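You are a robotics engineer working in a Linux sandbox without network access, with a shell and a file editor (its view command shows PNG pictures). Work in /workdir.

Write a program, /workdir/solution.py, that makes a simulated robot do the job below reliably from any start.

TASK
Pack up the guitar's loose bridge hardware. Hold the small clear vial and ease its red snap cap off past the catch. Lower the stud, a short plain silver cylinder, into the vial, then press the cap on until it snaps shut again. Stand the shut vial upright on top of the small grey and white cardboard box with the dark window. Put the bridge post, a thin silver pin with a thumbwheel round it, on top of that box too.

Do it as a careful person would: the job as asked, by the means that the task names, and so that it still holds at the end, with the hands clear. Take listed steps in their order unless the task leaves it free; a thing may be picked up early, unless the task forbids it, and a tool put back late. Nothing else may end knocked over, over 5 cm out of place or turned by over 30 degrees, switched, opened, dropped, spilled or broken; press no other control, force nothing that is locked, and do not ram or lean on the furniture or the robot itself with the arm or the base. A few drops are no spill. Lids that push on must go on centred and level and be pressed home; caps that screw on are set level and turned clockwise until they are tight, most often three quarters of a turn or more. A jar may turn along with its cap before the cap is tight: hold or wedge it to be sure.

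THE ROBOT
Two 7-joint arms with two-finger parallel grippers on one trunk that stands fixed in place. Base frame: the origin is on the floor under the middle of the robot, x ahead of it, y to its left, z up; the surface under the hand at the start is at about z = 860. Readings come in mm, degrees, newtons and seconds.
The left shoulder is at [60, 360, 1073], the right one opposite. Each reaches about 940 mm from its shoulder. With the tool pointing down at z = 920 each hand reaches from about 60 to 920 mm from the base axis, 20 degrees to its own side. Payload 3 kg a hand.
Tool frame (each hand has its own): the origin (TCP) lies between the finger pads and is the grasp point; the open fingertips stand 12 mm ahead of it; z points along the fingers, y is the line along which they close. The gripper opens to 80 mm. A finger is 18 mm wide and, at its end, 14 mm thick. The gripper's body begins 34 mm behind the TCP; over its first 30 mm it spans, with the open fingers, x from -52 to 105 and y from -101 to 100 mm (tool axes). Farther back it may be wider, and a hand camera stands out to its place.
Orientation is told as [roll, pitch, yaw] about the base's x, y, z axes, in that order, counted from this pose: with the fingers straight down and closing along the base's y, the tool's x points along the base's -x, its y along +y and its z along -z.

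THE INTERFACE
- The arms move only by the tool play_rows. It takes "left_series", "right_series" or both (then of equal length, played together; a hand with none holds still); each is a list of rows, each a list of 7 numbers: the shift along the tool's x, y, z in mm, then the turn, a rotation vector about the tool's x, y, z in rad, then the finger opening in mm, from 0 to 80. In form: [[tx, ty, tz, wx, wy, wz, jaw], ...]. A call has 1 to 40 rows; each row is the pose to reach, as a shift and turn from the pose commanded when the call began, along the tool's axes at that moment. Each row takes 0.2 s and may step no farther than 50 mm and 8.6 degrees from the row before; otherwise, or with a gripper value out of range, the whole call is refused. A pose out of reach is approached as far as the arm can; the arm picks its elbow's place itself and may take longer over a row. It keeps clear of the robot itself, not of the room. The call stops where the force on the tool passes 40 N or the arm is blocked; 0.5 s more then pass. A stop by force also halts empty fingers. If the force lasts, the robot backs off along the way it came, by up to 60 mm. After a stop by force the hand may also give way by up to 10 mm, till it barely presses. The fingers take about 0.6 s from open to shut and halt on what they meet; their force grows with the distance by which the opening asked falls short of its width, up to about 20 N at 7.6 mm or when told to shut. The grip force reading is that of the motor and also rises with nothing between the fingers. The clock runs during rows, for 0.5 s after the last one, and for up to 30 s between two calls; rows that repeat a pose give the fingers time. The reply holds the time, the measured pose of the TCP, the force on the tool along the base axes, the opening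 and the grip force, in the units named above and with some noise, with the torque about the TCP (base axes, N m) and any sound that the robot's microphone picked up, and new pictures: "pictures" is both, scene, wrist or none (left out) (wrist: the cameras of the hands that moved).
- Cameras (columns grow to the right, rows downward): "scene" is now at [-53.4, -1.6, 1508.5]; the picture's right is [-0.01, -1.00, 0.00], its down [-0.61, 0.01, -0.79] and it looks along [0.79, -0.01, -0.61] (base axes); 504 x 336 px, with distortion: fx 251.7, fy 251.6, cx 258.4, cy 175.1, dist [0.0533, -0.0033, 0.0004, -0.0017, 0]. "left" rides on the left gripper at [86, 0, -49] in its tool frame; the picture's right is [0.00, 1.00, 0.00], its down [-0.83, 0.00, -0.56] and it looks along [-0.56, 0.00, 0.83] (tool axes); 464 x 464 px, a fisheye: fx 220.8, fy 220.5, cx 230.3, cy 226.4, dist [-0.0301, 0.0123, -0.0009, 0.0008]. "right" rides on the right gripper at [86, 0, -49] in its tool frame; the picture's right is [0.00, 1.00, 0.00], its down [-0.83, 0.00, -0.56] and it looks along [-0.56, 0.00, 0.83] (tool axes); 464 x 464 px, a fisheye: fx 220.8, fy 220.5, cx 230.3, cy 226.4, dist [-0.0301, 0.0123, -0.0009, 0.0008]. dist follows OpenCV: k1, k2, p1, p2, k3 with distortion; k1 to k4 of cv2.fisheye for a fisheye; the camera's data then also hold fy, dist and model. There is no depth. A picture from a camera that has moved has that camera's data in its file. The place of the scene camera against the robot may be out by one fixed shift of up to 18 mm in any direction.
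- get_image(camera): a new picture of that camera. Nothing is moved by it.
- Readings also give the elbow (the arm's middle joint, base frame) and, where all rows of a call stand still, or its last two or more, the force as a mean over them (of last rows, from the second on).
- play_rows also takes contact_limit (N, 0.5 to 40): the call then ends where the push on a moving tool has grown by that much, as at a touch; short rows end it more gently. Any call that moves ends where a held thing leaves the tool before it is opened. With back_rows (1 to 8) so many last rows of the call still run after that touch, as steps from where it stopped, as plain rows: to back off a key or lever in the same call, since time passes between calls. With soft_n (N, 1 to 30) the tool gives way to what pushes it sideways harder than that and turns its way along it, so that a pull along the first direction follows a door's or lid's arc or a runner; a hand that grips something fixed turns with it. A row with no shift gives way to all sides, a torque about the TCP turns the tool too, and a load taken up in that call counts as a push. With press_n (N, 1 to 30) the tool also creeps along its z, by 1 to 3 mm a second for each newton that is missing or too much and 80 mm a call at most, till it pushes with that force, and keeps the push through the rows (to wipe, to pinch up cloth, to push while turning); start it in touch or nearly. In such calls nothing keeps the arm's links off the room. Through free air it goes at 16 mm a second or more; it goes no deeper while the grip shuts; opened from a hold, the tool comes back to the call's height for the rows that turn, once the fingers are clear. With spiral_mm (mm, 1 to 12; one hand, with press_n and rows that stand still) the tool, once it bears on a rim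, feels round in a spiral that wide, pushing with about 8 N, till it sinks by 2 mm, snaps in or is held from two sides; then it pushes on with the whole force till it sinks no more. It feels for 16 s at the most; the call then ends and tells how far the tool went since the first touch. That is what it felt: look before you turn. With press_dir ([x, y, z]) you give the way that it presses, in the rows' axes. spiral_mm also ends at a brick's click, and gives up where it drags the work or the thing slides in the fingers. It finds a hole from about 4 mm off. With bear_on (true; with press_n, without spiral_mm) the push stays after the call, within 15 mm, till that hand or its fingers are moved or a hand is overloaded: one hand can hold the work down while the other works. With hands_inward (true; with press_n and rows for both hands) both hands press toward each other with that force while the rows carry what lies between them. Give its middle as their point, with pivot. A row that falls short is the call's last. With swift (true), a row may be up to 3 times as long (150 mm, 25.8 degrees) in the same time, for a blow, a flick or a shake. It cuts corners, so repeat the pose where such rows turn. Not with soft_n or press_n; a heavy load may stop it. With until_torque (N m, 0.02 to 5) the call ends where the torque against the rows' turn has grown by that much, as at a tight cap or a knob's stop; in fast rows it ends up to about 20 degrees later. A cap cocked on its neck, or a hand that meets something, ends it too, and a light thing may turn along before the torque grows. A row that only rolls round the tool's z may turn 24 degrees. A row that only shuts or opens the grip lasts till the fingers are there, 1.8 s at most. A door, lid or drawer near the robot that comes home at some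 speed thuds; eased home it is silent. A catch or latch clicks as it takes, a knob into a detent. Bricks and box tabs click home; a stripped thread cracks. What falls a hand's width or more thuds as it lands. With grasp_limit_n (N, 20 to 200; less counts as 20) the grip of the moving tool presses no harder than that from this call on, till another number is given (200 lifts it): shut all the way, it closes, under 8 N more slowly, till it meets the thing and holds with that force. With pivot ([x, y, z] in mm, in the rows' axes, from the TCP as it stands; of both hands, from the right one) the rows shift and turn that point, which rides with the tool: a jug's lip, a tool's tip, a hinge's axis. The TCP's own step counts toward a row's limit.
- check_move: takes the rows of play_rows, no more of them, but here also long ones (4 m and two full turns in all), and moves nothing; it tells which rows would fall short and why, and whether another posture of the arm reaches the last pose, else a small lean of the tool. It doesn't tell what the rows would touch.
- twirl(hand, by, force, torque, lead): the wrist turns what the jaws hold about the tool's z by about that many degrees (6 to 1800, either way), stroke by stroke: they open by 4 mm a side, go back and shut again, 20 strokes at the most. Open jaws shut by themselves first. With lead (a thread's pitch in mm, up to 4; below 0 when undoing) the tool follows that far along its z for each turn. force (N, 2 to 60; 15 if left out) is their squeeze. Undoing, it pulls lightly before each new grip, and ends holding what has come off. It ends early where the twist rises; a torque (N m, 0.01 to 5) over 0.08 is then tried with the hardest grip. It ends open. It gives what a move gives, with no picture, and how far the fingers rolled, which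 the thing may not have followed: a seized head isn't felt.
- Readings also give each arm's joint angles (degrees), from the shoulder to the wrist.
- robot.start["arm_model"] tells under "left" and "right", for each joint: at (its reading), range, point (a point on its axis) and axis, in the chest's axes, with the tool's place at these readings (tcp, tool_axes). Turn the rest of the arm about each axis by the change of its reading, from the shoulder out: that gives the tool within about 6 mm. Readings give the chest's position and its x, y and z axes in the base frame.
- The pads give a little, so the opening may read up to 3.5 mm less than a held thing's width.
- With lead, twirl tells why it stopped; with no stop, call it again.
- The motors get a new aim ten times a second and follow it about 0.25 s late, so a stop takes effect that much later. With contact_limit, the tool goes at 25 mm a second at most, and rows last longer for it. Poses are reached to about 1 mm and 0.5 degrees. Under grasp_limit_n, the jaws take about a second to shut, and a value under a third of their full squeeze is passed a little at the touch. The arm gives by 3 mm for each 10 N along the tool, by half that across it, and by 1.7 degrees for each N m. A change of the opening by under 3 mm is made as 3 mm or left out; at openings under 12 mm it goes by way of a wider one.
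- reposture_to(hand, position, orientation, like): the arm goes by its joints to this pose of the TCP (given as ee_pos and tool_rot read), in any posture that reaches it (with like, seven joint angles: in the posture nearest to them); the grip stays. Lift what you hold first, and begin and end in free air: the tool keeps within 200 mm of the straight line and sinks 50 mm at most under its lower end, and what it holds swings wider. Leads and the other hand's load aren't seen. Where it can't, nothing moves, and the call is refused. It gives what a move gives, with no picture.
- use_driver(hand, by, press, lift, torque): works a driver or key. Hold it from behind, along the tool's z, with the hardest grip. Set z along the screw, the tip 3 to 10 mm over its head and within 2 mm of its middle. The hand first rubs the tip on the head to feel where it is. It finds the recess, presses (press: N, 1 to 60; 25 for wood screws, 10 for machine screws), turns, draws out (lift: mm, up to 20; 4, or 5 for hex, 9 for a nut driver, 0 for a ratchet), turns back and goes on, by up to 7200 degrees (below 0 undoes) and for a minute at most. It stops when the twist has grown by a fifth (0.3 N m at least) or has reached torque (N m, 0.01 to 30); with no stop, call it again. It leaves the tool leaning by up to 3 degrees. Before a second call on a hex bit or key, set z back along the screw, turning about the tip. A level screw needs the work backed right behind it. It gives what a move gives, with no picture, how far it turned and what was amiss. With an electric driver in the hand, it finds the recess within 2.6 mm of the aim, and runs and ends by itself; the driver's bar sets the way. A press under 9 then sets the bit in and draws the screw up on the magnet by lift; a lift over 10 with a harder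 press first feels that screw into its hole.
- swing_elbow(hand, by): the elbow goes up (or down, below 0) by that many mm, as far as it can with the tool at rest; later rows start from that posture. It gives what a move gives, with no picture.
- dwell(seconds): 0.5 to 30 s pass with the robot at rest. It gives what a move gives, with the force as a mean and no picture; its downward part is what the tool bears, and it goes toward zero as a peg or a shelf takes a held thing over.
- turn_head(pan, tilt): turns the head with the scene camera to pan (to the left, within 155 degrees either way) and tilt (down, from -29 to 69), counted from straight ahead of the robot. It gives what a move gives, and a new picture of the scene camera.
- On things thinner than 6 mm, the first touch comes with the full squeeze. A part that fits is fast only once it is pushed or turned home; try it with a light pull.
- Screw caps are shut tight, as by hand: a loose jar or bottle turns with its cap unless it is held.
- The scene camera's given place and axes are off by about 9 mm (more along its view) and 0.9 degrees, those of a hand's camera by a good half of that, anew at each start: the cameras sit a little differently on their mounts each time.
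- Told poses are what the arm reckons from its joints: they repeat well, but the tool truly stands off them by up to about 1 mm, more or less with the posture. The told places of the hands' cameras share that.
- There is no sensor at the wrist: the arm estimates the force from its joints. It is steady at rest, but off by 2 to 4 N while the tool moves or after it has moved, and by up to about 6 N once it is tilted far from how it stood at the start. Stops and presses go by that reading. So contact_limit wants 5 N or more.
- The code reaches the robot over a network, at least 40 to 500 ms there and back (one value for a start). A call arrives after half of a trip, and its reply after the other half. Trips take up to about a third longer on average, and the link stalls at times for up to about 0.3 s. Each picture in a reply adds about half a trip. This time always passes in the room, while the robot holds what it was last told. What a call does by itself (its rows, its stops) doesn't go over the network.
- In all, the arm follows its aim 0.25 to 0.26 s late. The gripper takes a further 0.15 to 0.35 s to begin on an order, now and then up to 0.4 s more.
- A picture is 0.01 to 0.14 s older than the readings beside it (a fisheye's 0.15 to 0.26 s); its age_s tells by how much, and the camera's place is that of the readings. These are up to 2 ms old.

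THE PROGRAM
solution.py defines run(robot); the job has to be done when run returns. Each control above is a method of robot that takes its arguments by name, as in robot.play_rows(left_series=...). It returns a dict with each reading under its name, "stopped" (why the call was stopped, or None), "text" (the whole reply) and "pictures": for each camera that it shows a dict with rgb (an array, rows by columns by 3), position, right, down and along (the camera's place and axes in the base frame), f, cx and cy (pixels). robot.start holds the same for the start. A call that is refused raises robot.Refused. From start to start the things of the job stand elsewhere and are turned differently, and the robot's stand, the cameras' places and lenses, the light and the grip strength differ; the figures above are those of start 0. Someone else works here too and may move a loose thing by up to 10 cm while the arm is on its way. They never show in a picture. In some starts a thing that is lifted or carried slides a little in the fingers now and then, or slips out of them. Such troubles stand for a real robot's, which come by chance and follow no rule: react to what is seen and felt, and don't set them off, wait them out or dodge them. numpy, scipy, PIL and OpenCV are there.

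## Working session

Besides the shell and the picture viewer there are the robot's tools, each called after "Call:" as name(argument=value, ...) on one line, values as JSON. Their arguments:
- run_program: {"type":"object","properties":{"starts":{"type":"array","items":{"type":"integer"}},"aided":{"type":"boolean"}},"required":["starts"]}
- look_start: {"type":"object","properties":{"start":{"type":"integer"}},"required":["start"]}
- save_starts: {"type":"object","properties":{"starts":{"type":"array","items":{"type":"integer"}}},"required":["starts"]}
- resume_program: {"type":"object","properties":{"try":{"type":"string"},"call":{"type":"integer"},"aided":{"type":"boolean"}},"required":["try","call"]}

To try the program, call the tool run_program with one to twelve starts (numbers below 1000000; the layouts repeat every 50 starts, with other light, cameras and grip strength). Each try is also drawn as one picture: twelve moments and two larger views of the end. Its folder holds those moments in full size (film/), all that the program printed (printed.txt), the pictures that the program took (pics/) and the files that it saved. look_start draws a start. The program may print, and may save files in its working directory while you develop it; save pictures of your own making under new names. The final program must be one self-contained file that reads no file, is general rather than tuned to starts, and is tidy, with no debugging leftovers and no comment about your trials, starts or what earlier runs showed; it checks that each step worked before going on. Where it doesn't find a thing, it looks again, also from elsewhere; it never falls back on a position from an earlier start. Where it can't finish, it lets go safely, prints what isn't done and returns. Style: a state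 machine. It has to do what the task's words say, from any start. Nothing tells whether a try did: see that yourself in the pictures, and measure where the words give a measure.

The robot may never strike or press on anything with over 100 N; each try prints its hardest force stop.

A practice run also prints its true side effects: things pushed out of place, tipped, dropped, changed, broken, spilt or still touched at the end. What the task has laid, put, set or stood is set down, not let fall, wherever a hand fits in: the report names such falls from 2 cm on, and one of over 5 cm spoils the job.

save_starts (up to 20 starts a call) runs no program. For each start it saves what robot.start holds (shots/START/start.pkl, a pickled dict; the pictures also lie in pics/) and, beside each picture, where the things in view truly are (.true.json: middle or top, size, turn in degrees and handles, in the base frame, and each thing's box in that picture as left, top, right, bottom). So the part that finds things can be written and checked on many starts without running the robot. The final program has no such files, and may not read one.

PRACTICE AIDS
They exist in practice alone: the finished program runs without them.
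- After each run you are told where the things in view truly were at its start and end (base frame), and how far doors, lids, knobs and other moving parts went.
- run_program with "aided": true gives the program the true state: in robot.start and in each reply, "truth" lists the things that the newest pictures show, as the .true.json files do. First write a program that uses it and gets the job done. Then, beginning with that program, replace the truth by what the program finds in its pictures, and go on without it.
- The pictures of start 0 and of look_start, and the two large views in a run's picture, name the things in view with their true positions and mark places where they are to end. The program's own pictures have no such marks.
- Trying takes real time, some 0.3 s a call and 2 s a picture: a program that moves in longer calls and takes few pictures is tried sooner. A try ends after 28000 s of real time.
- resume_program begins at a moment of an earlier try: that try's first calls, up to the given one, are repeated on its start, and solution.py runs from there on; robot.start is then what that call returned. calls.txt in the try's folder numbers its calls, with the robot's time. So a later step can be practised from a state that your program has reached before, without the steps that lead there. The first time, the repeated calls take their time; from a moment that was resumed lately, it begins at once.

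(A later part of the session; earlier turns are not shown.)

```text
truly, at the start (base frame, mm): fret wire vial middle [450.0, 50.0, 878.0], turned -90.0 degrees; tailpiece stud middle [747.0, -260.0, 868.0], turned -90.0 degrees; bridge box middle [698.0, -312.0, 876.0], turned -68.0 degrees; bridge post middle [467.0, 199.0, 867.0], turned -12.0 degrees; red vial cap middle [450.0, 50.0, 902.0], turned -90.0 degrees; black humbucker pickup middle [770.0, 170.0, 869.0], turned -69.0 degrees; unfinished guitar body middle [498.0, -390.0, 899.0], turned -95.0 degrees; maple headstock veneer middle [645.0, 330.0, 861.0], turned -93.0 degrees; green pencil middle [559.0, -517.0, 925.0], turned 121.0 degrees; caliper slider middle [634.0, -39.0, 867.0], slid to -0.0 (shut 0.0, open 110.0); cream humbucker pickup middle [845.0, 170.0, 869.0], turned -103.0 degrees; glue brush middle [750.0, 371.0, 867.0], turned -77.0 degrees; body routing template middle [421.0, -288.0, 868.0], turned -90.0 degrees; test box toggle switch middle [653.0, -180.0, 908.0], turned to 32.0 degrees (shut 32.0, open -32.0); vernier caliper middle [612.0, -92.0, 866.0], turned -106.0 degrees; drill chuck key middle [682.0, -400.0, 869.0], turned -180.0 degrees
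truly, at the end (base frame, mm): fret wire vial middle [711.0, -349.0, 911.0], turned 89.0 degrees; tailpiece stud middle [710.0, -350.0, 904.0], turned 96.0 degrees; bridge box middle [698.0, -312.0, 876.0], turned -68.0 degrees; bridge post middle [681.0, -274.0, 900.0], turned 111.0 degrees; red vial cap middle [711.0, -349.0, 935.0], turned 91.0 degrees; box flap middle [674.0, -253.0, 877.0], turned to -0.0 degrees (shut 0.0, open 150.0); test box toggle switch middle [653.0, -180.0, 908.0], turned to 32.0 degrees (shut 32.0, open -32.0); pickup test box middle [689.0, -153.0, 880.0], turned -122.0 degrees; test box level knob middle [702.0, -128.0, 903.0], turned to 0.0 degrees (shut 0.0, open 270.0); drill chuck key middle [682.0, -400.0, 869.0], turned -180.0 degrees; small yellow screwdriver middle [693.0, -416.0, 866.0], turned 43.0 degrees; amber screwdriver middle [714.0, -420.0, 868.0], turned 53.0 degrees; long steel ruler middle [872.0, -364.0, 886.0], turned -107.0 degrees; vernier caliper middle [612.0, -92.0, 866.0], turned -106.0 degrees; cavity cover template middle [595.0, -100.0, 862.0], turned -90.0 degrees; black centre punch middle [707.0, -473.0, 865.0], turned -123.0 degrees
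truly, parts that move: caliper slider slides from 0 (shut) to 110 (open) mm: -0 at the start, -0 to -0 on the way, -0 at the end; test box toggle switch turns from 32 (shut) to -32 (open) degrees: 32 at the start, 32 to 32 on the way, 32 at the end; middle bench drawer slides from 0 (shut) to 340 (open) mm: 0 at the start, 0 to 0 on the way, 0 at the end; box flap turns from 0 (shut) to 150 (open) degrees: -0 at the start, -0 to -0 on the way, -0 at the end; test box level knob turns from 0 (shut) to 270 (open) degrees: 0 at the start, 0 to 0 on the way, 0 at the end; notebook cover turns from 0 (shut) to 175 (open) degrees: -0 at the start, -0 to -0 on the way, -0 at the end
The job is done.

start 7513: the program ran to its end; ended at 319 s after 193 calls; force stops 0; side effects: none; picture: runs/038_start7513/film.png
truly, at the start (base frame, mm): fret wire vial middle [450.0, 50.0, 878.0], turned -90.0 degrees; tailpiece stud middle [747.0, -260.0, 868.0], turned -90.0 degrees; bridge box middle [698.0, -312.0, 876.0], turned -68.0 degrees; bridge post middle [431.0, 99.0, 867.0], turned 94.0 degrees; unfinished guitar body middle [498.0, -390.0, 899.0], turned -95.0 degrees; body routing template middle [420.0, -288.0, 868.0], turned -90.0 degrees; test box toggle switch middle [653.0, -180.0, 908.0], turned to 32.0 degrees (shut 32.0, open -32.0); red vial cap middle [450.0, 50.0, 902.0], turned -90.0 degrees; box flap middle [673.0, -253.0, 877.0], turned to -0.0 degrees (shut 0.0, open 150.0); maple headstock veneer middle [645.0, 330.0, 861.0], turned -93.0 degrees; green pencil middle [559.0, -517.0, 925.0], turned 121.0 degrees; black humbucker pickup middle [770.0, 170.0, 869.0], turned -69.0 degrees; cavity cover template middle [595.0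, -100.0, 862.0], turned -90.0 degrees; pickup test box middle [689.0, -153.0, 880.0], turned -122.0 degrees; test box level knob middle [702.0, -128.0, 903.0], turned to 0.0 degrees (shut 0.0, open 270.0); drill chuck key middle [682.0, -401.0, 869.0], turned -180.0 degrees
truly, at the end (base frame, mm): fret wire vial middle [711.0, -346.0, 911.0], turned 89.0 degrees; tailpiece stud middle [709.0, -347.0, 904.0], turned 96.0 degrees; bridge box middle [698.0, -312.0, 876.0], turned -68.0 degrees; bridge post middle [686.0, -279.0, 901.0], turned -9.0 degrees; red vial cap middle [711.0, -346.0, 935.0], turned 90.0 degrees; box flap middle [673.0, -253.0, 877.0], turned to 0.0 degrees (shut 0.0, open 150.0); test box toggle switch middle [653.0, -180.0, 908.0], turned to 32.0 degrees (shut 32.0, open -32.0); pickup test box middle [689.0, -153.0, 880.0], turned -122.0 degrees; test box level knob middle [702.0, -128.0, 903.0], turned to 0.0 degrees (shut 0.0, open 270.0); drill chuck key middle [682.0, -401.0, 869.0], turned -180.0 degrees; small yellow screwdriver middle [693.0, -417.0, 866.0], turned 43.0 degrees; amber screwdriver middle [714.0, -421.0, 868.0], turned 53.0 degrees; long steel ruler middle [872.0, -364.0, 886.0], turned -107.0 degrees; vernier caliper middle [612.0, -92.0, 866.0], turned -106.0 degrees; cavity cover template middle [595.0, -100.0, 862.0], turned -90.0 degrees; black centre punch middle [706.0, -474.0, 865.0], turned -123.0 degrees
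truly, parts that move: test box toggle switch turns from 32 (shut) to -32 (open) degrees: 32 at the start, 32 to 32 on the way, 32 at the end; box flap turns from 0 (shut) to 150 (open) degrees: -0 at the start, -0 to -0 on the way, 0 at the end; test box level knob turns from 0 (shut) to 270 (open) degrees: 0 at the start, 0 to 0 on the way, 0 at the end; caliper slider slides from 0 (shut) to 110 (open) mm: -0 at the start, -0 to -0 on the way, -0 at the end; middle bench drawer slides from 0 (shut) to 340 (open) mm: 0 at the start, 0 to 0 on the way, 0 at the end; notebook cover turns from 0 (shut) to 175 (open) degrees: -0 at the start, -0 to -0 on the way, -0 at the end
put_post: the post slipped out of the right hand
The job is done.
```

Call:
run_program(starts=[8014,8066,8117,8168,8220,8271,8323,8374,8425,8476,8527,8578])

```text
start 8014: the program ran to its end; ended at 315 s after 180 calls; force stops 0; side effects: none; picture: runs/039_start8014/film.png
truly, at the start (base frame, mm): fret wire vial middle [500.0, 150.0, 878.0], turned -90.0 degrees; tailpiece stud middle [797.0, -160.0, 868.0], turned -90.0 degrees; bridge box middle [748.0, -212.0, 876.0], turned -68.0 degrees; bridge post middle [583.0, 304.0, 867.0], turned 42.0 degrees; unfinished guitar body middle [548.0, -290.0, 899.0], turned -95.0 degrees; red vial cap middle [500.0, 150.0, 902.0], turned -90.0 degrees; green pencil middle [609.0, -417.0, 925.0], turned 121.0 degrees; maple headstock veneer middle [695.0, 430.0, 861.0], turned -93.0 degrees; body routing template middle [471.0, -188.0, 868.0], turned -90.0 degrees; black humbucker pickup middle [820.0, 270.0, 869.0], turned -69.0 degrees; caliper slider middle [684.0, 61.0, 867.0], slid to -0.0 (shut 0.0, open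 110.0); drill chuck key middle [732.0, -300.0, 869.0], turned -180.0 degrees; box flap middle [723.0, -153.0, 877.0], turned to -0.0 degrees (shut 0.0, open 150.0); small yellow screwdriver middle [743.0, -316.0, 866.0], turned 43.0 degrees; glue brush middle [800.0, 471.0, 867.0], turned -77.0 degrees; amber screwdriver middle [764.0, -320.0, 868.0], turned 53.0 degrees
truly, at the end (base frame, mm): fret wire vial middle [760.0, -248.0, 911.0], turned 90.0 degrees; tailpiece stud middle [761.0, -248.0, 904.0], turned 84.0 degrees; bridge box middle [748.0, -212.0, 876.0], turned -68.0 degrees; bridge post middle [733.0, -172.0, 900.0], turned 109.0 degrees; red vial cap middle [760.0, -248.0, 935.0], turned 89.0 degrees; box flap middle [724.0, -153.0, 877.0], turned to -0.0 degrees (shut 0.0, open 150.0); test box toggle switch middle [703.0, -80.0, 908.0], turned to 32.0 degrees (shut 32.0, open -32.0); pickup test box middle [739.0, -53.0, 880.0], turned -122.0 degrees; test box level knob middle [752.0, -28.0, 903.0], turned to 0.0 degrees (shut 0.0, open 270.0); drill chuck key middle [732.0, -300.0, 869.0], turned -180.0 degrees; small yellow screwdriver middle [743.0, -316.0, 866.0], turned 43.0 degrees; amber screwdriver middle [764.0, -320.0, 868.0], turned 53.0 degrees; long steel ruler middle [922.0, -264.0, 886.0], turned -107.0 degrees; vernier caliper middle [662.0, 8.0, 866.0], turned -106.0 degrees; cavity cover template middle [645.0, 0.0, 862.0], turned -90.0 degrees; black centre punch middle [757.0, -373.0, 865.0], turned -123.0 degrees
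truly, parts that move: caliper slider slides from 0 (shut) to 110 (open) mm: -0 at the start, -0 to -0 on the way, -0 at the end; box flap turns from 0 (shut) to 150 (open) degrees: -0 at the start, -0 to -0 on the way, -0 at the end; middle bench drawer slides from 0 (shut) to 340 (open) mm: 0 at the start, 0 to 0 on the way, 0 at the end; test box level knob turns from 0 (shut) to 270 (open) degrees: 0 at the start, 0 to 0 on the way, 0 at the end; test box toggle switch turns from 32 (shut) to -32 (open) degrees: 32 at the start, 32 to 32 on the way, 32 at the end; bench lamp switch turns from -28 (shut) to 28 (open) degrees: 28 at the start, 28 to 28 on the way, 28 at the end; ceiling spotlight switch turns from -28 (shut) to 28 (open) degrees: 28 at the start, 28 to 28 on the way, 28 at the end; notebook cover turns from 0 (shut) to 175 (open) degrees: -0 at the start, -0 to -0 on the way, -0 at the end
The job is done.

start 8066: the program ran to its end; ended at 257 s after 158 calls; force stops 0; side effects: none; picture: runs/039_start8066/film.png
truly, at the start (base frame, mm): fret wire vial middle [500.0, 100.0, 878.0], turned -90.0 degrees; tailpiece stud middle [797.0, -210.0, 868.0], turned -90.0 degrees; bridge box middle [748.0, -262.0, 876.0], turned -68.0 degrees; bridge post middle [397.0, 292.0, 867.0], turned -147.0 degrees; red vial cap middle [500.0, 100.0, 902.0], turned -90.0 degrees; body routing template middle [470.0, -238.0, 868.0], turned -90.0 degrees; unfinished guitar body middle [548.0, -340.0, 899.0], turned -95.0 degrees; caliper slider middle [684.0, 11.0, 867.0], slid to -0.0 (shut 0.0, open 110.0); vernier caliper middle [662.0, -42.0, 866.0], turned -106.0 degrees; cavity cover template middle [645.0, -50.0, 862.0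], turned -90.0 degrees; box flap middle [723.0, -203.0, 877.0], turned to -0.0 degrees (shut 0.0, open 150.0); maple headstock veneer middle [695.0, 380.0, 861.0], turned -93.0 degrees; test box level knob middle [752.0, -78.0, 903.0], turned to 0.0 degrees (shut 0.0, open 270.0); green pencil middle [609.0, -467.0, 925.0], turned 121.0 degrees; black humbucker pickup middle [820.0, 220.0, 869.0], turned -69.0 degrees; pickup test box middle [739.0, -103.0, 880.0], turned -122.0 degrees
truly, at the end (base frame, mm): fret wire vial middle [763.0, -299.0, 911.0], turned 90.0 degrees; tailpiece stud middle [762.0, -299.0, 904.0], turned 79.0 degrees; bridge box middle [748.0, -262.0, 876.0], turned -68.0 degrees; bridge post middle [731.0, -225.0, 900.0], turned 115.0 degrees; red vial cap middle [763.0, -299.0, 935.0], turned 90.0 degrees; box flap middle [723.0, -203.0, 877.0], turned to -0.0 degrees (shut 0.0, open 150.0); test box toggle switch middle [703.0, -130.0, 908.0], turned to 32.0 degrees (shut 32.0, open -32.0); pickup test box middle [739.0, -103.0, 880.0], turned -122.0 degrees; test box level knob middle [752.0, -78.0, 903.0], turned to 0.0 degrees (shut 0.0, open 270.0); drill chuck key middle [732.0, -351.0, 869.0], turned -180.0 degrees; small yellow screwdriver middle [743.0, -367.0, 866.0], turned 43.0 degrees; amber screwdriver middle [764.0, -371.0, 868.0], turned 53.0 degrees; long steel ruler middle [922.0, -314.0, 886.0], turned -107.0 degrees; vernier caliper middle [662.0, -42.0, 866.0], turned -106.0 degrees; cavity cover template middle [645.0, -50.0, 862.0], turned -90.0 degrees; black centre punch middle [756.0, -424.0, 865.0], turned -123.0 degrees
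truly, parts that move: caliper slider slides from 0 (shut) to 110 (open) mm: -0 at the start, -0 to -0 on the way, -0 at the end; box flap turns from 0 (shut) to 150 (open) degrees: -0 at the start, -0 to -0 on the way, -0 at the end; test box level knob turns from 0 (shut) to 270 (open) degrees: 0 at the start, 0 to 0 on the way, 0 at the end; middle bench drawer slides from 0 (shut) to 340 (open) mm: 0 at the start, 0 to 0 on the way, 0 at the end; test box toggle switch turns from 32 (shut) to -32 (open) degrees: 32 at the start, 32 to 32 on the way, 32 at the end; bench lamp switch turns from -28 (shut) to 28 (open) degrees: 28 at the start, 28 to 28 on the way, 28 at the end; ceiling spotlight switch turns from -28 (shut) to 28 (open) degrees: 28 at the start, 28 to 28 on the way, 28 at the end; notebook cover turns from 0 (shut) to 175 (open) degrees: -0 at the start, -0 to -0 on the way, -0 at the end
The job is done.

start 8117: the program ran to its end; ended at 332 s after 197 calls; force stops 0; side effects: none; picture: runs/039_start8117/film.png
truly, at the start (base frame, mm): fret wire vial middle [500.0, 100.0, 878.0], turned -90.0 degrees; tailpiece stud middle [797.0, -210.0, 868.0], turned -90.0 degrees; bridge box middle [748.0, -262.0, 876.0], turned -68.0 degrees; bridge post middle [460.0, 171.0, 867.0], turned -49.0 degrees; unfinished guitar body middle [548.0, -340.0, 899.0], turned -95.0 degrees; body routing template middle [470.0, -238.0, 868.0], turned -90.0 degrees; green pencil middle [609.0, -467.0, 925.0], turned 121.0 degrees; red vial cap middle [500.0, 100.0, 902.0], turned -90.0 degrees; box flap middle [723.0, -203.0, 877.0], turned to -0.0 degrees (shut 0.0, open 150.0); drill chuck key middle [732.0, -351.0, 869.0],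 turned -180.0 degrees; small yellow screwdriver middle [743.0, -367.0, 866.0], turned 43.0 degrees; amber screwdriver middle [764.0, -371.0, 868.0], turned 53.0 degrees; pickup test box middle [739.0, -103.0, 880.0], turned -122.0 degrees; test box level knob middle [752.0, -78.0, 903.0], turned to 0.0 degrees (shut 0.0, open 270.0); cavity cover template middle [645.0, -50.0, 862.0], turned -90.0 degrees; black centre punch middle [756.0, -424.0, 865.0], turned -123.0 degrees
truly, at the end (base frame, mm): fret wire vial middle [762.0, -298.0, 911.0], turned 92.0 degrees; tailpiece stud middle [761.0, -298.0, 904.0], turned 72.0 degrees; bridge box middle [748.0, -262.0, 876.0], turned -68.0 degrees; bridge post middle [733.0, -228.0, 901.0], turned -158.0 degrees; red vial cap middle [762.0, -298.0, 935.0], turned 90.0 degrees; box flap middle [724.0, -203.0, 877.0], turned to -0.0 degrees (shut 0.0, open 150.0); test box toggle switch middle [703.0, -130.0, 908.0], turned to 32.0 degrees (shut 32.0, open -32.0); pickup test box middle [739.0, -103.0, 880.0], turned -122.0 degrees; test box level knob middle [752.0, -78.0, 903.0], turned to 0.0 degrees (shut 0.0, open 270.0); drill chuck key middle [732.0, -351.0, 869.0], turned -180.0 degrees; small yellow screwdriver middle [743.0, -367.0, 866.0], turned 43.0 degrees; amber screwdriver middle [764.0, -371.0, 868.0], turned 53.0 degrees; long steel ruler middle [922.0, -314.0, 886.0], turned -107.0 degrees; cavity cover template middle [645.0, -50.0, 862.0], turned -90.0 degrees; vernier caliper middle [662.0, -42.0, 866.0], turned -106.0 degrees; black centre punch middle [756.0, -424.0, 865.0], turned -123.0 degrees
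truly, parts that move: box flap turns from 0 (shut) to 150 (open) degrees: -0 at the start, -0 to -0 on the way, -0 at the end; test box level knob turns from 0 (shut) to 270 (open) degrees: 0 at the start, 0 to 0 on the way, 0 at the end; middle bench drawer slides from 0 (shut) to 340 (open) mm: 0 at the start, 0 to 0 on the way, 0 at the end; caliper slider slides from 0 (shut) to 110 (open) mm: -0 at the start, -0 to -0 on the way, -0 at the end; test box toggle switch turns from 32 (shut) to -32 (open) degrees: 32 at the start, 32 to 32 on the way, 32 at the end; notebook cover turns from 0 (shut) to 175 (open) degrees: -0 at the start, -0 to -0 on the way, -0 at the end; right bench drawer slides from 0 (shut) to 340 (open) mm: 62 at the start, 62 to 62 on the way, 62 at the end
put_post: the post slipped out of the right hand
The job is done.

start 8168: the program ran to its end; ended at 258 s after 165 calls; force stops 0; side effects: none; picture: runs/039_start8168/film.png
truly, at the start (base frame, mm): fret wire vial middle [500.0, 100.0, 878.0], turned -90.0 degrees; tailpiece stud middle [797.0, -210.0, 868.0], turned -90.0 degrees; bridge box middle [748.0, -262.0, 876.0], turned -68.0 degrees; bridge post middle [573.0, 106.0, 867.0], turned 31.0 degrees; unfinished guitar body middle [548.0, -340.0, 899.0], turned -95.0 degrees; green pencil middle [609.0, -467.0, 925.0], turned 121.0 degrees; body routing template middle [471.0, -238.0, 868.0], turned -90.0 degrees; drill chuck key middle [732.0, -350.0, 869.0], turned -180.0 degrees; small yellow screwdriver middle [743.0, -366.0, 866.0], turned 43.0 degrees; red vial cap middle [500.0, 100.0, 902.0], turned -90.0 degrees; amber screwdriver middle [764.0, -370.0, 868.0], turned 53.0 degrees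; black centre punch middle [757.0, -423.0, 865.0], turned -123.0 degrees; box flap middle [723.0, -203.0, 877.0], turned to -0.0 degrees (shut 0.0, open 150.0); green set square middle [776.0, -561.0, 908.0], turned -134.0 degrees; maple headstock veneer middle [695.0, 380.0, 861.0], turned -93.0 degrees; pickup test box middle [739.0, -103.0, 880.0], turned -122.0 degrees
truly, at the end (base frame, mm): fret wire vial middle [761.0, -299.0, 911.0], turned 88.0 degrees; tailpiece stud middle [761.0, -300.0, 904.0], turned 88.0 degrees; bridge box middle [748.0, -262.0, 876.0], turned -68.0 degrees; bridge post middle [731.0, -224.0, 900.0], turned 110.0 degrees; red vial cap middle [761.0, -299.0, 935.0], turned 98.0 degrees; box flap middle [724.0, -203.0, 877.0], turned to -0.0 degrees (shut 0.0, open 150.0); test box toggle switch middle [703.0, -130.0, 908.0], turned to 32.0 degrees (shut 32.0, open -32.0); pickup test box middle [739.0, -103.0, 880.0], turned -122.0 degrees; test box level knob middle [752.0, -78.0, 903.0], turned to 0.0 degrees (shut 0.0, open 270.0); drill chuck key middle [732.0, -350.0, 869.0], turned -180.0 degrees; small yellow screwdriver middle [743.0, -366.0, 866.0], turned 43.0 degrees; amber screwdriver middle [764.0, -370.0, 868.0], turned 53.0 degrees; long steel ruler middle [922.0, -314.0, 886.0], turned -107.0 degrees; vernier caliper middle [662.0, -42.0, 866.0], turned -106.0 degrees; cavity cover template middle [645.0, -50.0, 862.0], turned -90.0 degrees; black centre punch middle [757.0, -423.0, 865.0], turned -123.0 degrees
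truly, parts that move: box flap turns from 0 (shut) to 150 (open) degrees: -0 at the start, -0 to -0 on the way, -0 at the end; middle bench drawer slides from 0 (shut) to 340 (open) mm: 0 at the start, 0 to 0 on the way, 0 at the end; test box toggle switch turns from 32 (shut) to -32 (open) degrees: 32 at the start, 32 to 32 on the way, 32 at the end; caliper slider slides from 0 (shut) to 110 (open) mm: -0 at the start, -0 to -0 on the way, -0 at the end; test box level knob turns from 0 (shut) to 270 (open) degrees: 0 at the start, 0 to 0 on the way, 0 at the end; ceiling spotlight switch turns from -28 (shut) to 28 (open) degrees: 28 at the start, 28 to 28 on the way, 28 at the end; notebook cover turns from 0 (shut) to 175 (open) degrees: -0 at the start, -0 to -0 on the way, -0 at the end; right bench drawer slides from 0 (shut) to 340 (open) mm: 62 at the start, 62 to 62 on the way, 62 at the end
The job is done.

start 8220: the program ran to its end; ended at 316 s after 195 calls; force stops 0; side effects: none; picture: runs/039_start8220/film.png
truly, at the start (base frame, mm): fret wire vial middle [500.0, 150.0, 878.0], turned -90.0 degrees; tailpiece stud middle [797.0, -160.0, 868.0], turned -90.0 degrees; bridge box middle [748.0, -212.0, 876.0], turned -68.0 degrees; bridge post middle [528.0, 465.0, 867.0], turned -131.0 degrees; red vial cap middle [500.0, 150.0, 902.0], turned -90.0 degrees; unfinished guitar body middle [548.0, -290.0, 899.0], turned -95.0 degrees; body routing template middle [471.0, -188.0, 868.0], turned -90.0 degrees; caliper slider middle [684.0, 61.0, 867.0], slid to -0.0 (shut 0.0, open 110.0); green pencil middle [609.0, -417.0, 925.0], turned 121.0 degrees; box flap middle [723.0, -153.0, 877.0], turned to -0.0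 degrees (shut 0.0, open 150.0); vernier caliper middle [662.0, 8.0, 866.0], turned -106.0 degrees; cavity cover template middle [645.0, 0.0, 862.0], turned -90.0 degrees; maple headstock veneer middle [695.0, 430.0, 861.0], turned -93.0 degrees; black humbucker pickup middle [820.0, 270.0, 869.0], turned -69.0 degrees; drill chuck key middle [732.0, -300.0, 869.0], turned -180.0 degrees; test box level knob middle [752.0, -28.0, 903.0], turned to 0.0 degrees (shut 0.0, open 270.0)
truly, at the end (base frame, mm): fret wire vial middle [761.0, -248.0, 911.0], turned 90.0 degrees; tailpiece stud middle [761.0, -249.0, 904.0], turned 87.0 degrees; bridge box middle [748.0, -212.0, 876.0], turned -68.0 degrees; bridge post middle [731.0, -173.0, 900.0], turned 113.0 degrees; red vial cap middle [761.0, -248.0, 935.0], turned 90.0 degrees; box flap middle [723.0, -153.0, 877.0], turned to -0.0 degrees (shut 0.0, open 150.0); test box toggle switch middle [703.0, -80.0, 908.0], turned to 32.0 degrees (shut 32.0, open -32.0); pickup test box middle [739.0, -53.0, 880.0], turned -122.0 degrees; test box level knob middle [752.0, -28.0, 903.0], turned to 0.0 degrees (shut 0.0, open 270.0); drill chuck key middle [732.0, -300.0, 869.0], turned -180.0 degrees; small yellow screwdriver middle [743.0, -316.0, 866.0], turned 43.0 degrees; amber screwdriver middle [764.0, -320.0, 868.0], turned 53.0 degrees; long steel ruler middle [922.0, -264.0, 886.0], turned -107.0 degrees; vernier caliper middle [662.0, 8.0, 866.0], turned -106.0 degrees; cavity cover template middle [645.0, 0.0, 862.0], turned -90.0 degrees; black centre punch middle [757.0, -373.0, 865.0], turned -123.0 degrees
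truly, parts that move: caliper slider slides from 0 (shut) to 110 (open) mm: -0 at the start, -0 to -0 on the way, -0 at the end; box flap turns from 0 (shut) to 150 (open) degrees: -0 at the start, -0 to -0 on the way, -0 at the end; test box level knob turns from 0 (shut) to 270 (open) degrees: 0 at the start, 0 to 0 on the way, 0 at the end; middle bench drawer slides from 0 (shut) to 340 (open) mm: 0 at the start, 0 to 0 on the way, 0 at the end; test box toggle switch turns from 32 (shut) to -32 (open) degrees: 32 at the start, 32 to 32 on the way, 32 at the end; bench lamp switch turns from -28 (shut) to 28 (open) degrees: 28 at the start, 28 to 28 on the way, 28 at the end; ceiling spotlight switch turns from -28 (shut) to 28 (open) degrees: 28 at the start, 28 to 28 on the way, 28 at the end; notebook cover turns from 0 (shut) to 175 (open) degrees: -0 at the start, -0 to -0 on the way, -0 at the end
bring_round: the fingers didn't get round the post
The job is done.

start 8271: the program ran to its end; ended at 291 s after 184 calls; force stops 0; side effects: none; picture: runs/039_start8271/film.png
truly, at the start (base frame, mm): fret wire vial middle [550.0, 100.0, 878.0], turned -90.0 degrees; tailpiece stud middle [847.0, -210.0, 868.0], turned -90.0 degrees; bridge box middle [798.0, -262.0, 876.0], turned -68.0 degrees; bridge post middle [559.0, 301.0, 867.0], turned -156.0 degrees; unfinished guitar body middle [598.0, -340.0, 899.0], turned -95.0 degrees; body routing template middle [520.0, -238.0, 868.0], turned -90.0 degrees; green pencil middle [659.0, -467.0, 925.0], turned 121.0 degrees; box flap middle [773.0, -203.0, 877.0], turned to -0.0 degrees (shut 0.0, open 150.0); drill chuck key middle [782.0, -351.0, 869.0], turned -180.0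 degrees; red vial cap middle [550.0, 100.0, 902.0], turned -90.0 degrees; small yellow screwdriver middle [793.0, -367.0, 866.0], turned 43.0 degrees; cavity cover template middle [695.0, -50.0, 862.0], turned -90.0 degrees; pickup test box middle [789.0, -103.0, 880.0], turned -122.0 degrees; amber screwdriver middle [814.0, -371.0, 868.0], turned 53.0 degrees; test box level knob middle [802.0, -78.0, 903.0], turned to 0.0 degrees (shut 0.0, open 270.0); vernier caliper middle [712.0, -43.0, 866.0], turned -106.0 degrees
truly, at the end (base frame, mm): fret wire vial middle [814.0, -299.0, 911.0], turned 90.0 degrees; tailpiece stud middle [813.0, -300.0, 904.0], turned 95.0 degrees; bridge box middle [798.0, -262.0, 876.0], turned -68.0 degrees; bridge post middle [781.0, -224.0, 900.0], turned 112.0 degrees; red vial cap middle [814.0, -299.0, 935.0], turned 94.0 degrees; box flap middle [773.0, -203.0, 877.0], turned to 0.0 degrees (shut 0.0, open 150.0); test box toggle switch middle [753.0, -130.0, 908.0], turned to 32.0 degrees (shut 32.0, open -32.0); pickup test box middle [789.0, -103.0, 880.0], turned -122.0 degrees; test box level knob middle [802.0, -78.0, 903.0], turned to 0.0 degrees (shut 0.0, open 270.0); drill chuck key middle [782.0, -351.0, 869.0], turned -180.0 degrees; small yellow screwdriver middle [793.0, -367.0, 866.0], turned 43.0 degrees; amber screwdriver middle [814.0, -371.0, 868.0], turned 53.0 degrees; long steel ruler middle [972.0, -314.0, 886.0], turned -107.0 degrees; vernier caliper middle [712.0, -43.0, 866.0], turned -106.0 degrees; cavity cover template middle [695.0, -50.0, 862.0], turned -90.0 degrees; black centre punch middle [806.0, -424.0, 865.0], turned -123.0 degrees
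truly, parts that move: box flap turns from 0 (shut) to 150 (open) degrees: -0 at the start, -0 to -0 on the way, 0 at the end; test box level knob turns from 0 (shut) to 270 (open) degrees: 0 at the start, 0 to 0 on the way, 0 at the end; middle bench drawer slides from 0 (shut) to 340 (open) mm: 0 at the start, 0 to 0 on the way, 0 at the end; caliper slider slides from 0 (shut) to 110 (open) mm: -0 at the start, -0 to -0 on the way, -0 at the end; test box toggle switch turns from 32 (shut) to -32 (open) degrees: 32 at the start, 32 to 32 on the way, 32 at the end; notebook cover turns from 0 (shut) to 175 (open) degrees: -0 at the start, -0 to -0 on the way, -0 at the end; right bench drawer slides from 0 (shut) to 340 (open) mm: 62 at the start, 62 to 62 on the way, 62 at the end
The job is done.

start 8323: the program ran to its end; ended at 314 s after 191 calls; force stops 0; side effects: none; picture: runs/039_start8323/film.png
truly, at the start (base frame, mm): fret wire vial middle [500.0, 150.0, 878.0], turned -90.0 degrees; tailpiece stud middle [797.0, -160.0, 868.0], turned -90.0 degrees; bridge box middle [748.0, -212.0, 876.0], turned -68.0 degrees; bridge post middle [483.0, 433.0, 867.0], turned -69.0 degrees; red vial cap middle [500.0, 150.0, 902.0], turned -90.0 degrees; unfinished guitar body middle [548.0, -290.0, 899.0], turned -95.0 degrees; box flap middle [723.0, -153.0, 877.0], turned to -0.0 degrees (shut 0.0, open 150.0); body routing template middle [471.0, -188.0, 868.0], turned -90.0 degrees; test box level knob middle [752.0, -28.0, 903.0], turned to 0.0 degrees (shut 0.0, open 270.0); pickup test box middle [739.0, -53.0, 880.0], turned -122.0 degrees; cavity cover template middle [645.0, 0.0, 862.0], turned -90.0 degrees; caliper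 slider middle [684.0, 61.0, 867.0], slid to -0.0 (shut 0.0, open 110.0); vernier caliper middle [662.0, 8.0, 866.0], turned -106.0 degrees; drill chuck key middle [732.0, -300.0, 869.0], turned -180.0 degrees; green pencil middle [609.0, -417.0, 925.0], turned 121.0 degrees; small yellow screwdriver middle [743.0, -316.0, 866.0], turned 43.0 degrees
truly, at the end (base frame, mm): fret wire vial middle [764.0, -247.0, 911.0], turned 89.0 degrees; tailpiece stud middle [764.0, -247.0, 904.0], turned 87.0 degrees; bridge box middle [748.0, -212.0, 876.0], turned -68.0 degrees; bridge post middle [732.0, -179.0, 900.0], turned -156.0 degrees; red vial cap middle [764.0, -247.0, 935.0], turned 89.0 degrees; box flap middle [724.0, -153.0, 877.0], turned to -0.0 degrees (shut 0.0, open 150.0); test box toggle switch middle [703.0, -80.0, 908.0], turned to 32.0 degrees (shut 32.0, open -32.0); pickup test box middle [739.0, -53.0, 880.0], turned -122.0 degrees; test box level knob middle [752.0, -28.0, 903.0], turned to 0.0 degrees (shut 0.0, open 270.0); drill chuck key middle [732.0, -300.0, 869.0], turned -180.0 degrees; small yellow screwdriver middle [743.0, -316.0, 866.0], turned 43.0 degrees; amber screwdriver middle [764.0, -320.0, 868.0], turned 53.0 degrees; long steel ruler middle [922.0, -264.0, 886.0], turned -107.0 degrees; vernier caliper middle [662.0, 8.0, 866.0], turned -106.0 degrees; cavity cover template middle [645.0, 0.0, 862.0], turned -90.0 degrees; black centre punch middle [757.0, -373.0, 865.0], turned -123.0 degrees
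truly, parts that move: box flap turns from 0 (shut) to 150 (open) degrees: -0 at the start, -0 to -0 on the way, -0 at the end; test box level knob turns from 0 (shut) to 270 (open) degrees: 0 at the start, 0 to 0 on the way, 0 at the end; caliper slider slides from 0 (shut) to 110 (open) mm: -0 at the start, -0 to -0 on the way, -0 at the end; test box toggle switch turns from 32 (shut) to -32 (open) degrees: 32 at the start, 32 to 32 on the way, 32 at the end; middle bench drawer slides from 0 (shut) to 340 (open) mm: 0 at the start, 0 to 0 on the way, 0 at the end; notebook cover turns from 0 (shut) to 175 (open) degrees: -0 at the start, -0 to -0 on the way, -0 at the end
take_post: the fingers didn't get round the post
The job is done.

start 8374: the program ran to its end; ended at 288 s after 178 calls; force stops 0; side effects: none; picture: runs/039_start8374/film.png
truly, at the start (base frame, mm): fret wire vial middle [500.0, 150.0, 878.0], turned -90.0 degrees; tailpiece stud middle [797.0, -160.0, 868.0], turned -90.0 degrees; bridge box middle [748.0, -212.0, 876.0], turned -68.0 degrees; bridge post middle [537.0, 232.0, 867.0], turned -75.0 degrees; red vial cap middle [500.0, 150.0, 902.0], turned -90.0 degrees; unfinished guitar body middle [548.0, -290.0, 899.0], turned -95.0 degrees; body routing template middle [470.0, -188.0, 868.0], turned -90.0 degrees; caliper slider middle [684.0, 61.0, 867.0], slid to -0.0 (shut 0.0, open 110.0); vernier caliper middle [662.0, 8.0, 866.0], turned -106.0 degrees; green pencil middle [609.0, -417.0, 925.0], turned 121.0 degrees; cavity cover template middle [645.0, 0.0, 862.0], turned -90.0 degrees; maple headstock veneer middle [695.0, 430.0, 861.0], turned -93.0 degrees; black humbucker pickup middle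 [820.0, 270.0, 869.0], turned -69.0 degrees; test box level knob middle [752.0, -28.0, 903.0], turned to 0.0 degrees (shut 0.0, open 270.0); box flap middle [723.0, -153.0, 877.0], turned to -0.0 degrees (shut 0.0, open 150.0); pickup test box middle [739.0, -53.0, 880.0], turned -122.0 degrees
truly, at the end (base frame, mm): fret wire vial middle [764.0, -250.0, 911.0], turned 90.0 degrees; tailpiece stud middle [763.0, -251.0, 904.0], turned 90.0 degrees; bridge box middle [748.0, -212.0, 876.0], turned -68.0 degrees; bridge post middle [730.0, -177.0, 900.0], turned -156.0 degrees; red vial cap middle [764.0, -250.0, 935.0], turned 108.0 degrees; box flap middle [724.0, -153.0, 877.0], turned to -0.0 degrees (shut 0.0, open 150.0); test box toggle switch middle [703.0, -80.0, 908.0], turned to 32.0 degrees (shut 32.0, open -32.0); pickup test box middle [739.0, -53.0, 880.0], turned -122.0 degrees; test box level knob middle [752.0, -28.0, 903.0], turned to 0.0 degrees (shut 0.0, open 270.0); drill chuck key middle [732.0, -301.0, 869.0], turned -180.0 degrees; small yellow screwdriver middle [743.0, -317.0, 866.0], turned 43.0 degrees; amber screwdriver middle [764.0, -321.0, 868.0], turned 53.0 degrees; long steel ruler middle [922.0, -264.0, 886.0], turned -107.0 degrees; black centre punch middle [756.0, -374.0, 865.0], turned -123.0 degrees; vernier caliper middle [662.0, 8.0, 866.0], turned -106.0 degrees; cavity cover template middle [645.0, 0.0, 862.0], turned -90.0 degrees
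truly, parts that move: caliper slider slides from 0 (shut) to 110 (open) mm: -0 at the start, -0 to -0 on the way, -0 at the end; test box level knob turns from 0 (shut) to 270 (open) degrees: 0 at the start, 0 to 0 on the way, 0 at the end; box flap turns from 0 (shut) to 150 (open) degrees: -0 at the start, -0 to -0 on the way, -0 at the end; middle bench drawer slides from 0 (shut) to 340 (open) mm: 0 at the start, 0 to 0 on the way, 0 at the end; test box toggle switch turns from 32 (shut) to -32 (open) degrees: 32 at the start, 32 to 32 on the way, 32 at the end; notebook cover turns from 0 (shut) to 175 (open) degrees: -0 at the start, -0 to -0 on the way, -0 at the end
bring_round: the fingers didn't get round the post
The job is done.

start 8425: the program ran to its end; ended at 803 s after 497 calls; force stops 0; side effects: none; picture: runs/039_start8425/film.png
truly, at the start (base frame, mm): fret wire vial middle [500.0, 100.0, 878.0], turned -90.0 degrees; tailpiece stud middle [797.0, -210.0, 868.0], turned -90.0 degrees; bridge box middle [748.0, -262.0, 876.0], turned -68.0 degrees; bridge post middle [450.0, 387.0, 867.0], turned -156.0 degrees; unfinished guitar body middle [548.0, -340.0, 899.0], turned -95.0 degrees; body routing template middle [471.0, -238.0, 868.0], turned -90.0 degrees; red vial cap middle [500.0, 100.0, 902.0], turned -90.0 degrees; green pencil middle [609.0, -467.0, 925.0], turned 121.0 degrees; box flap middle [723.0, -203.0, 877.0], turned to -0.0 degrees (shut 0.0, open 150.0); drill chuck key middle [732.0, -350.0, 869.0], turned -180.0 degrees; caliper slider middle [684.0, 11.0, 867.0], slid to -0.0 (shut 0.0, open 110.0); maple headstock veneer middle [695.0, 380.0, 861.0], turned -93.0 degrees; black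 humbucker pickup middle [820.0, 220.0, 869.0], turned -69.0 degrees; small yellow screwdriver middle [743.0, -366.0, 866.0], turned 43.0 degrees; amber screwdriver middle [764.0, -370.0, 868.0], turned 53.0 degrees; vernier caliper middle [662.0, -42.0, 866.0], turned -106.0 degrees
truly, at the end (base frame, mm): fret wire vial middle [758.0, -298.0, 911.0], turned 94.0 degrees; tailpiece stud middle [758.0, -299.0, 904.0], turned 28.0 degrees; bridge box middle [744.0, -264.0, 876.0], turned -66.0 degrees; bridge post middle [725.0, -228.0, 900.0], turned 127.0 degrees; red vial cap middle [758.0, -298.0, 935.0], turned 91.0 degrees; box flap middle [718.0, -206.0, 877.0], turned to -0.0 degrees (shut 0.0, open 150.0); test box toggle switch middle [703.0, -130.0, 908.0], turned to 32.0 degrees (shut 32.0, open -32.0); pickup test box middle [739.0, -103.0, 880.0], turned -122.0 degrees; test box level knob middle [752.0, -78.0, 903.0], turned to 0.0 degrees (shut 0.0, open 270.0); drill chuck key middle [732.0, -350.0, 869.0], turned -180.0 degrees; small yellow screwdriver middle [743.0, -366.0, 866.0], turned 43.0 degrees; amber screwdriver middle [764.0, -370.0, 868.0], turned 53.0 degrees; cavity cover template middle [645.0, -50.0, 862.0], turned -90.0 degrees; long steel ruler middle [922.0, -314.0, 886.0], turned -107.0 degrees; vernier caliper middle [662.0, -42.0, 866.0], turned -106.0 degrees; black centre punch middle [757.0, -423.0, 865.0], turned -123.0 degrees
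truly, parts that move: box flap turns from 0 (shut) to 150 (open) degrees: -0 at the start, -0 to -0 on the way, -0 at the end; caliper slider slides from 0 (shut) to 110 (open) mm: -0 at the start, -0 to -0 on the way, -0 at the end; middle bench drawer slides from 0 (shut) to 340 (open) mm: 0 at the start, 0 to 0 on the way, 0 at the end; test box level knob turns from 0 (shut) to 270 (open) degrees: 0 at the start, 0 to 0 on the way, 0 at the end; test box toggle switch turns from 32 (shut) to -32 (open) degrees: 32 at the start, 32 to 32 on the way, 32 at the end; notebook cover turns from 0 (shut) to 175 (open) degrees: -0 at the start, -0 to -0 on the way, -0 at the end; right bench drawer slides from 0 (shut) to 340 (open) mm: 62 at the start, 62 to 62 on the way, 62 at the end
insert_stud: the stud slipped out of the right hand
bring_round: the fingers didn't get round the stud
set_aside: the stud slipped out of the right hand
insert_stud: the stud slipped out of the right hand
set_aside: the stud slipped out of the right hand
set_aside: the stud slipped out of the right hand
put_post: the post slipped out of the right hand
The job is done.

start 8476: the program ran to its end; ended at 309 s after 183 calls; force stops 0; side effects: none; picture: runs/039_start8476/film.png
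truly, at the start (base frame, mm): fret wire vial middle [500.0, 50.0, 878.0], turned -90.0 degrees; tailpiece stud middle [797.0, -260.0, 868.0], turned -90.0 degrees; bridge box middle [748.0, -312.0, 876.0], turned -68.0 degrees; bridge post middle [516.0, 177.0, 867.0], turned 114.0 degrees; red vial cap middle [500.0, 50.0, 902.0], turned -90.0 degrees; unfinished guitar body middle [548.0, -390.0, 899.0], turned -95.0 degrees; green pencil middle [609.0, -517.0, 925.0], turned 121.0 degrees; box flap middle [723.0, -253.0, 877.0], turned to -0.0 degrees (shut 0.0, open 150.0); drill chuck key middle [732.0, -401.0, 869.0], turned -180.0 degrees; body routing template middle [470.0, -288.0, 868.0], turned -90.0 degrees; caliper slider middle [684.0, -39.0, 867.0], slid to -0.0 (shut 0.0, open 110.0); test box level knob middle [752.0, -128.0, 903.0], turned to 0.0 degrees (shut 0.0, open 270.0); small yellow screwdriver middle [743.0, -417.0, 866.0], turned 43.0 degrees; maple headstock veneer middle [695.0, 330.0, 861.0], turned -93.0 degrees; pickup test box middle [739.0, -153.0, 880.0], turned -122.0 degrees; amber screwdriver middle [764.0, -421.0, 868.0], turned 53.0 degrees
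truly, at the end (base frame, mm): fret wire vial middle [758.0, -350.0, 911.0], turned 94.0 degrees; tailpiece stud middle [757.0, -350.0, 904.0], turned 86.0 degrees; bridge box middle [748.0, -312.0, 876.0], turned -68.0 degrees; bridge post middle [737.0, -286.0, 900.0], turned -66.0 degrees; red vial cap middle [758.0, -350.0, 935.0], turned -13.0 degrees; box flap middle [723.0, -253.0, 877.0], turned to -0.0 degrees (shut 0.0, open 150.0); test box toggle switch middle [703.0, -180.0, 908.0], turned to 32.0 degrees (shut 32.0, open -32.0); pickup test box middle [739.0, -153.0, 880.0], turned -122.0 degrees; test box level knob middle [752.0, -128.0, 903.0], turned to 0.0 degrees (shut 0.0, open 270.0); drill chuck key middle [732.0, -401.0, 869.0], turned -180.0 degrees; small yellow screwdriver middle [743.0, -417.0, 866.0], turned 43.0 degrees; amber screwdriver middle [764.0, -421.0, 868.0], turned 53.0 degrees; long steel ruler middle [922.0, -364.0, 886.0], turned -107.0 degrees; cavity cover template middle [645.0, -100.0, 862.0], turned -90.0 degrees; vernier caliper middle [662.0, -92.0, 866.0], turned -106.0 degrees; black centre punch middle [756.0, -474.0, 865.0], turned -123.0 degrees
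truly, parts that move: box flap turns from 0 (shut) to 150 (open) degrees: -0 at the start, -0 to -0 on the way, -0 at the end; caliper slider slides from 0 (shut) to 110 (open) mm: -0 at the start, -0 to -0 on the way, -0 at the end; test box level knob turns from 0 (shut) to 270 (open) degrees: 0 at the start, 0 to 0 on the way, 0 at the end; middle bench drawer slides from 0 (shut) to 340 (open) mm: 0 at the start, 0 to 0 on the way, 0 at the end; test box toggle switch turns from 32 (shut) to -32 (open) degrees: 32 at the start, 32 to 32 on the way, 32 at the end; right bench drawer slides from 0 (shut) to 340 (open) mm: 62 at the start, 62 to 62 on the way, 62 at the end; notebook cover turns from 0 (shut) to 175 (open) degrees: -0 at the start, -0 to -0 on the way, -0 at the end
park: the cap slipped out of the right hand
The job is done.

start 8527: the program ran to its end; ended at 322 s after 182 calls; force stops 0; side effects: none; picture: runs/039_start8527/film.png
truly, at the start (base frame, mm): fret wire vial middle [500.0, 50.0, 878.0], turned -90.0 degrees; tailpiece stud middle [797.0, -260.0, 868.0], turned -90.0 degrees; bridge box middle [748.0, -312.0, 876.0], turned -68.0 degrees; bridge post middle [561.0, 307.0, 867.0], turned 126.0 degrees; red vial cap middle [500.0, 50.0, 902.0], turned -90.0 degrees; black humbucker pickup middle [820.0, 170.0, 869.0], turned -69.0 degrees; maple headstock veneer middle [695.0, 330.0, 861.0], turned -93.0 degrees; body routing template middle [470.0, -288.0, 868.0], turned -90.0 degrees; caliper slider middle [684.0, -39.0, 867.0], slid to -0.0 (shut 0.0, open 110.0); unfinished guitar body middle [548.0, -390.0, 899.0], turned -95.0 degrees; vernier caliper middle [662.0, -92.0, 866.0], turned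 -106.0 degrees; cavity cover template middle [645.0, -100.0, 862.0], turned -90.0 degrees; cream humbucker pickup middle [895.0, 170.0, 869.0], turned -103.0 degrees; glue brush middle [800.0, 370.0, 867.0], turned -77.0 degrees; test box level knob middle [752.0, -128.0, 903.0], turned to 0.0 degrees (shut 0.0, open 270.0); box flap middle [723.0, -253.0, 877.0], turned to -0.0 degrees (shut 0.0, open 150.0)
truly, at the end (base frame, mm): fret wire vial middle [761.0, -348.0, 911.0], turned 89.0 degrees; tailpiece stud middle [761.0, -346.0, 904.0], turned 98.0 degrees; bridge box middle [748.0, -312.0, 876.0], turned -68.0 degrees; bridge post middle [732.0, -274.0, 900.0], turned 113.0 degrees; red vial cap middle [761.0, -348.0, 935.0], turned 90.0 degrees; box flap middle [723.0, -253.0, 877.0], turned to 0.0 degrees (shut 0.0, open 150.0); test box toggle switch middle [703.0, -180.0, 908.0], turned to 32.0 degrees (shut 32.0, open -32.0); pickup test box middle [739.0, -153.0, 880.0], turned -122.0 degrees; test box level knob middle [752.0, -128.0, 903.0], turned to 0.0 degrees (shut 0.0, open 270.0); drill chuck key middle [732.0, -401.0, 869.0], turned -180.0 degrees; small yellow screwdriver middle [743.0, -417.0, 866.0], turned 43.0 degrees; amber screwdriver middle [764.0, -421.0, 868.0], turned 53.0 degrees; long steel ruler middle [922.0, -364.0, 886.0], turned -107.0 degrees; vernier caliper middle [662.0, -92.0, 866.0], turned -106.0 degrees; cavity cover template middle [645.0, -100.0, 862.0], turned -90.0 degrees; black centre punch middle [756.0, -474.0, 865.0], turned -123.0 degrees
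truly, parts that move: caliper slider slides from 0 (shut) to 110 (open) mm: -0 at the start, -0 to -0 on the way, -0 at the end; test box level knob turns from 0 (shut) to 270 (open) degrees: 0 at the start, 0 to 0 on the way, 0 at the end; box flap turns from 0 (shut) to 150 (open) degrees: -0 at the start, -0 to -0 on the way, 0 at the end; middle bench drawer slides from 0 (shut) to 340 (open) mm: 0 at the start, 0 to 0 on the way, 0 at the end; test box toggle switch turns from 32 (shut) to -32 (open) degrees: 32 at the start, 32 to 32 on the way, 32 at the end; ceiling spotlight switch turns from -28 (shut) to 28 (open) degrees: 28 at the start, 28 to 28 on the way, 28 at the end; bench lamp switch turns from -28 (shut) to 28 (open) degrees: 28 at the start, 28 to 28 on the way, 28 at the end; right bench drawer slides from 0 (shut) to 340 (open) mm: 62 at the start, 62 to 62 on the way, 62 at the end
insert_stud: the stud missed the vial
The job is done.

start 8578: the program ran to its end; ended at 363 s after 196 calls; force stops 0; side effects: none; picture: runs/039_start8578/film.png
truly, at the start (base frame, mm): fret wire vial middle [550.0, 100.0, 878.0], turned -90.0 degrees; tailpiece stud middle [847.0, -210.0, 868.0], turned -90.0 degrees; bridge box middle [798.0, -262.0, 876.0], turned -68.0 degrees; bridge post middle [588.0, 205.0, 867.0], turned 59.0 degrees; body routing template middle [521.0, -238.0, 868.0], turned -90.0 degrees; unfinished guitar body middle [598.0, -340.0, 899.0], turned -95.0 degrees; red vial cap middle [550.0, 100.0, 902.0], turned -90.0 degrees; green pencil middle [659.0, -467.0, 925.0], turned 121.0 degrees; cavity cover template middle [695.0, -50.0, 862.0], turned -90.0 degrees; box flap middle [773.0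, -203.0, 877.0], turned to -0.0 degrees (shut 0.0, open 150.0); vernier caliper middle [712.0, -42.0, 866.0], turned -106.0 degrees; drill chuck key middle [782.0, -350.0, 869.0], turned -180.0 degrees; pickup test box middle [789.0, -103.0, 880.0], turned -122.0 degrees; blue rag middle [460.0, -438.0, 768.0], turned -90.0 degrees; test box level knob middle [802.0, -78.0, 903.0], turned to 0.0 degrees (shut 0.0, open 270.0); caliper slider middle [734.0, 11.0, 867.0], slid to -0.0 (shut 0.0, open 110.0)
truly, at the end (base frame, mm): fret wire vial middle [815.0, -299.0, 911.0], turned 91.0 degrees; tailpiece stud middle [814.0, -300.0, 904.0], turned 94.0 degrees; bridge box middle [798.0, -262.0, 876.0], turned -68.0 degrees; bridge post middle [780.0, -224.0, 897.0], turned 113.0 degrees; red vial cap middle [815.0, -299.0, 935.0], turned 92.0 degrees; box flap middle [773.0, -203.0, 877.0], turned to 0.0 degrees (shut 0.0, open 150.0); test box toggle switch middle [753.0, -130.0, 908.0], turned to 32.0 degrees (shut 32.0, open -32.0); pickup test box middle [789.0, -103.0, 880.0], turned -122.0 degrees; test box level knob middle [802.0, -78.0, 903.0], turned to 0.0 degrees (shut 0.0, open 270.0); drill chuck key middle [782.0, -350.0, 869.0], turned -180.0 degrees; small yellow screwdriver middle [793.0, -366.0, 866.0], turned 43.0 degrees; amber screwdriver middle [814.0, -370.0, 868.0], turned 53.0 degrees; long steel ruler middle [972.0, -314.0, 886.0], turned -107.0 degrees; vernier caliper middle [712.0, -42.0, 866.0], turned -106.0 degrees; cavity cover template middle [695.0, -50.0, 862.0], turned -90.0 degrees; black centre punch middle [807.0, -423.0, 865.0], turned -123.0 degrees
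truly, parts that move: box flap turns from 0 (shut) to 150 (open) degrees: -0 at the start, -0 to -0 on the way, 0 at the end; test box level knob turns from 0 (shut) to 270 (open) degrees: 0 at the start, 0 to 0 on the way, 0 at the end; caliper slider slides from 0 (shut) to 110 (open) mm: -0 at the start, -0 to -0 on the way, -0 at the end; middle bench drawer slides from 0 (shut) to 340 (open) mm: 0 at the start, 0 to 0 on the way, 0 at the end; test box toggle switch turns from 32 (shut) to -32 (open) degrees: 32 at the start, 32 to 32 on the way, 32 at the end; notebook cover turns from 0 (shut) to 175 (open) degrees: -0 at the start, -0 to -0 on the way, -0 at the end; right bench drawer slides from 0 (shut) to 340 (open) mm: 62 at the start, 62 to 62 on the way, 62 at the end
bring_round: the fingers didn't get round the post
The job is done.
```

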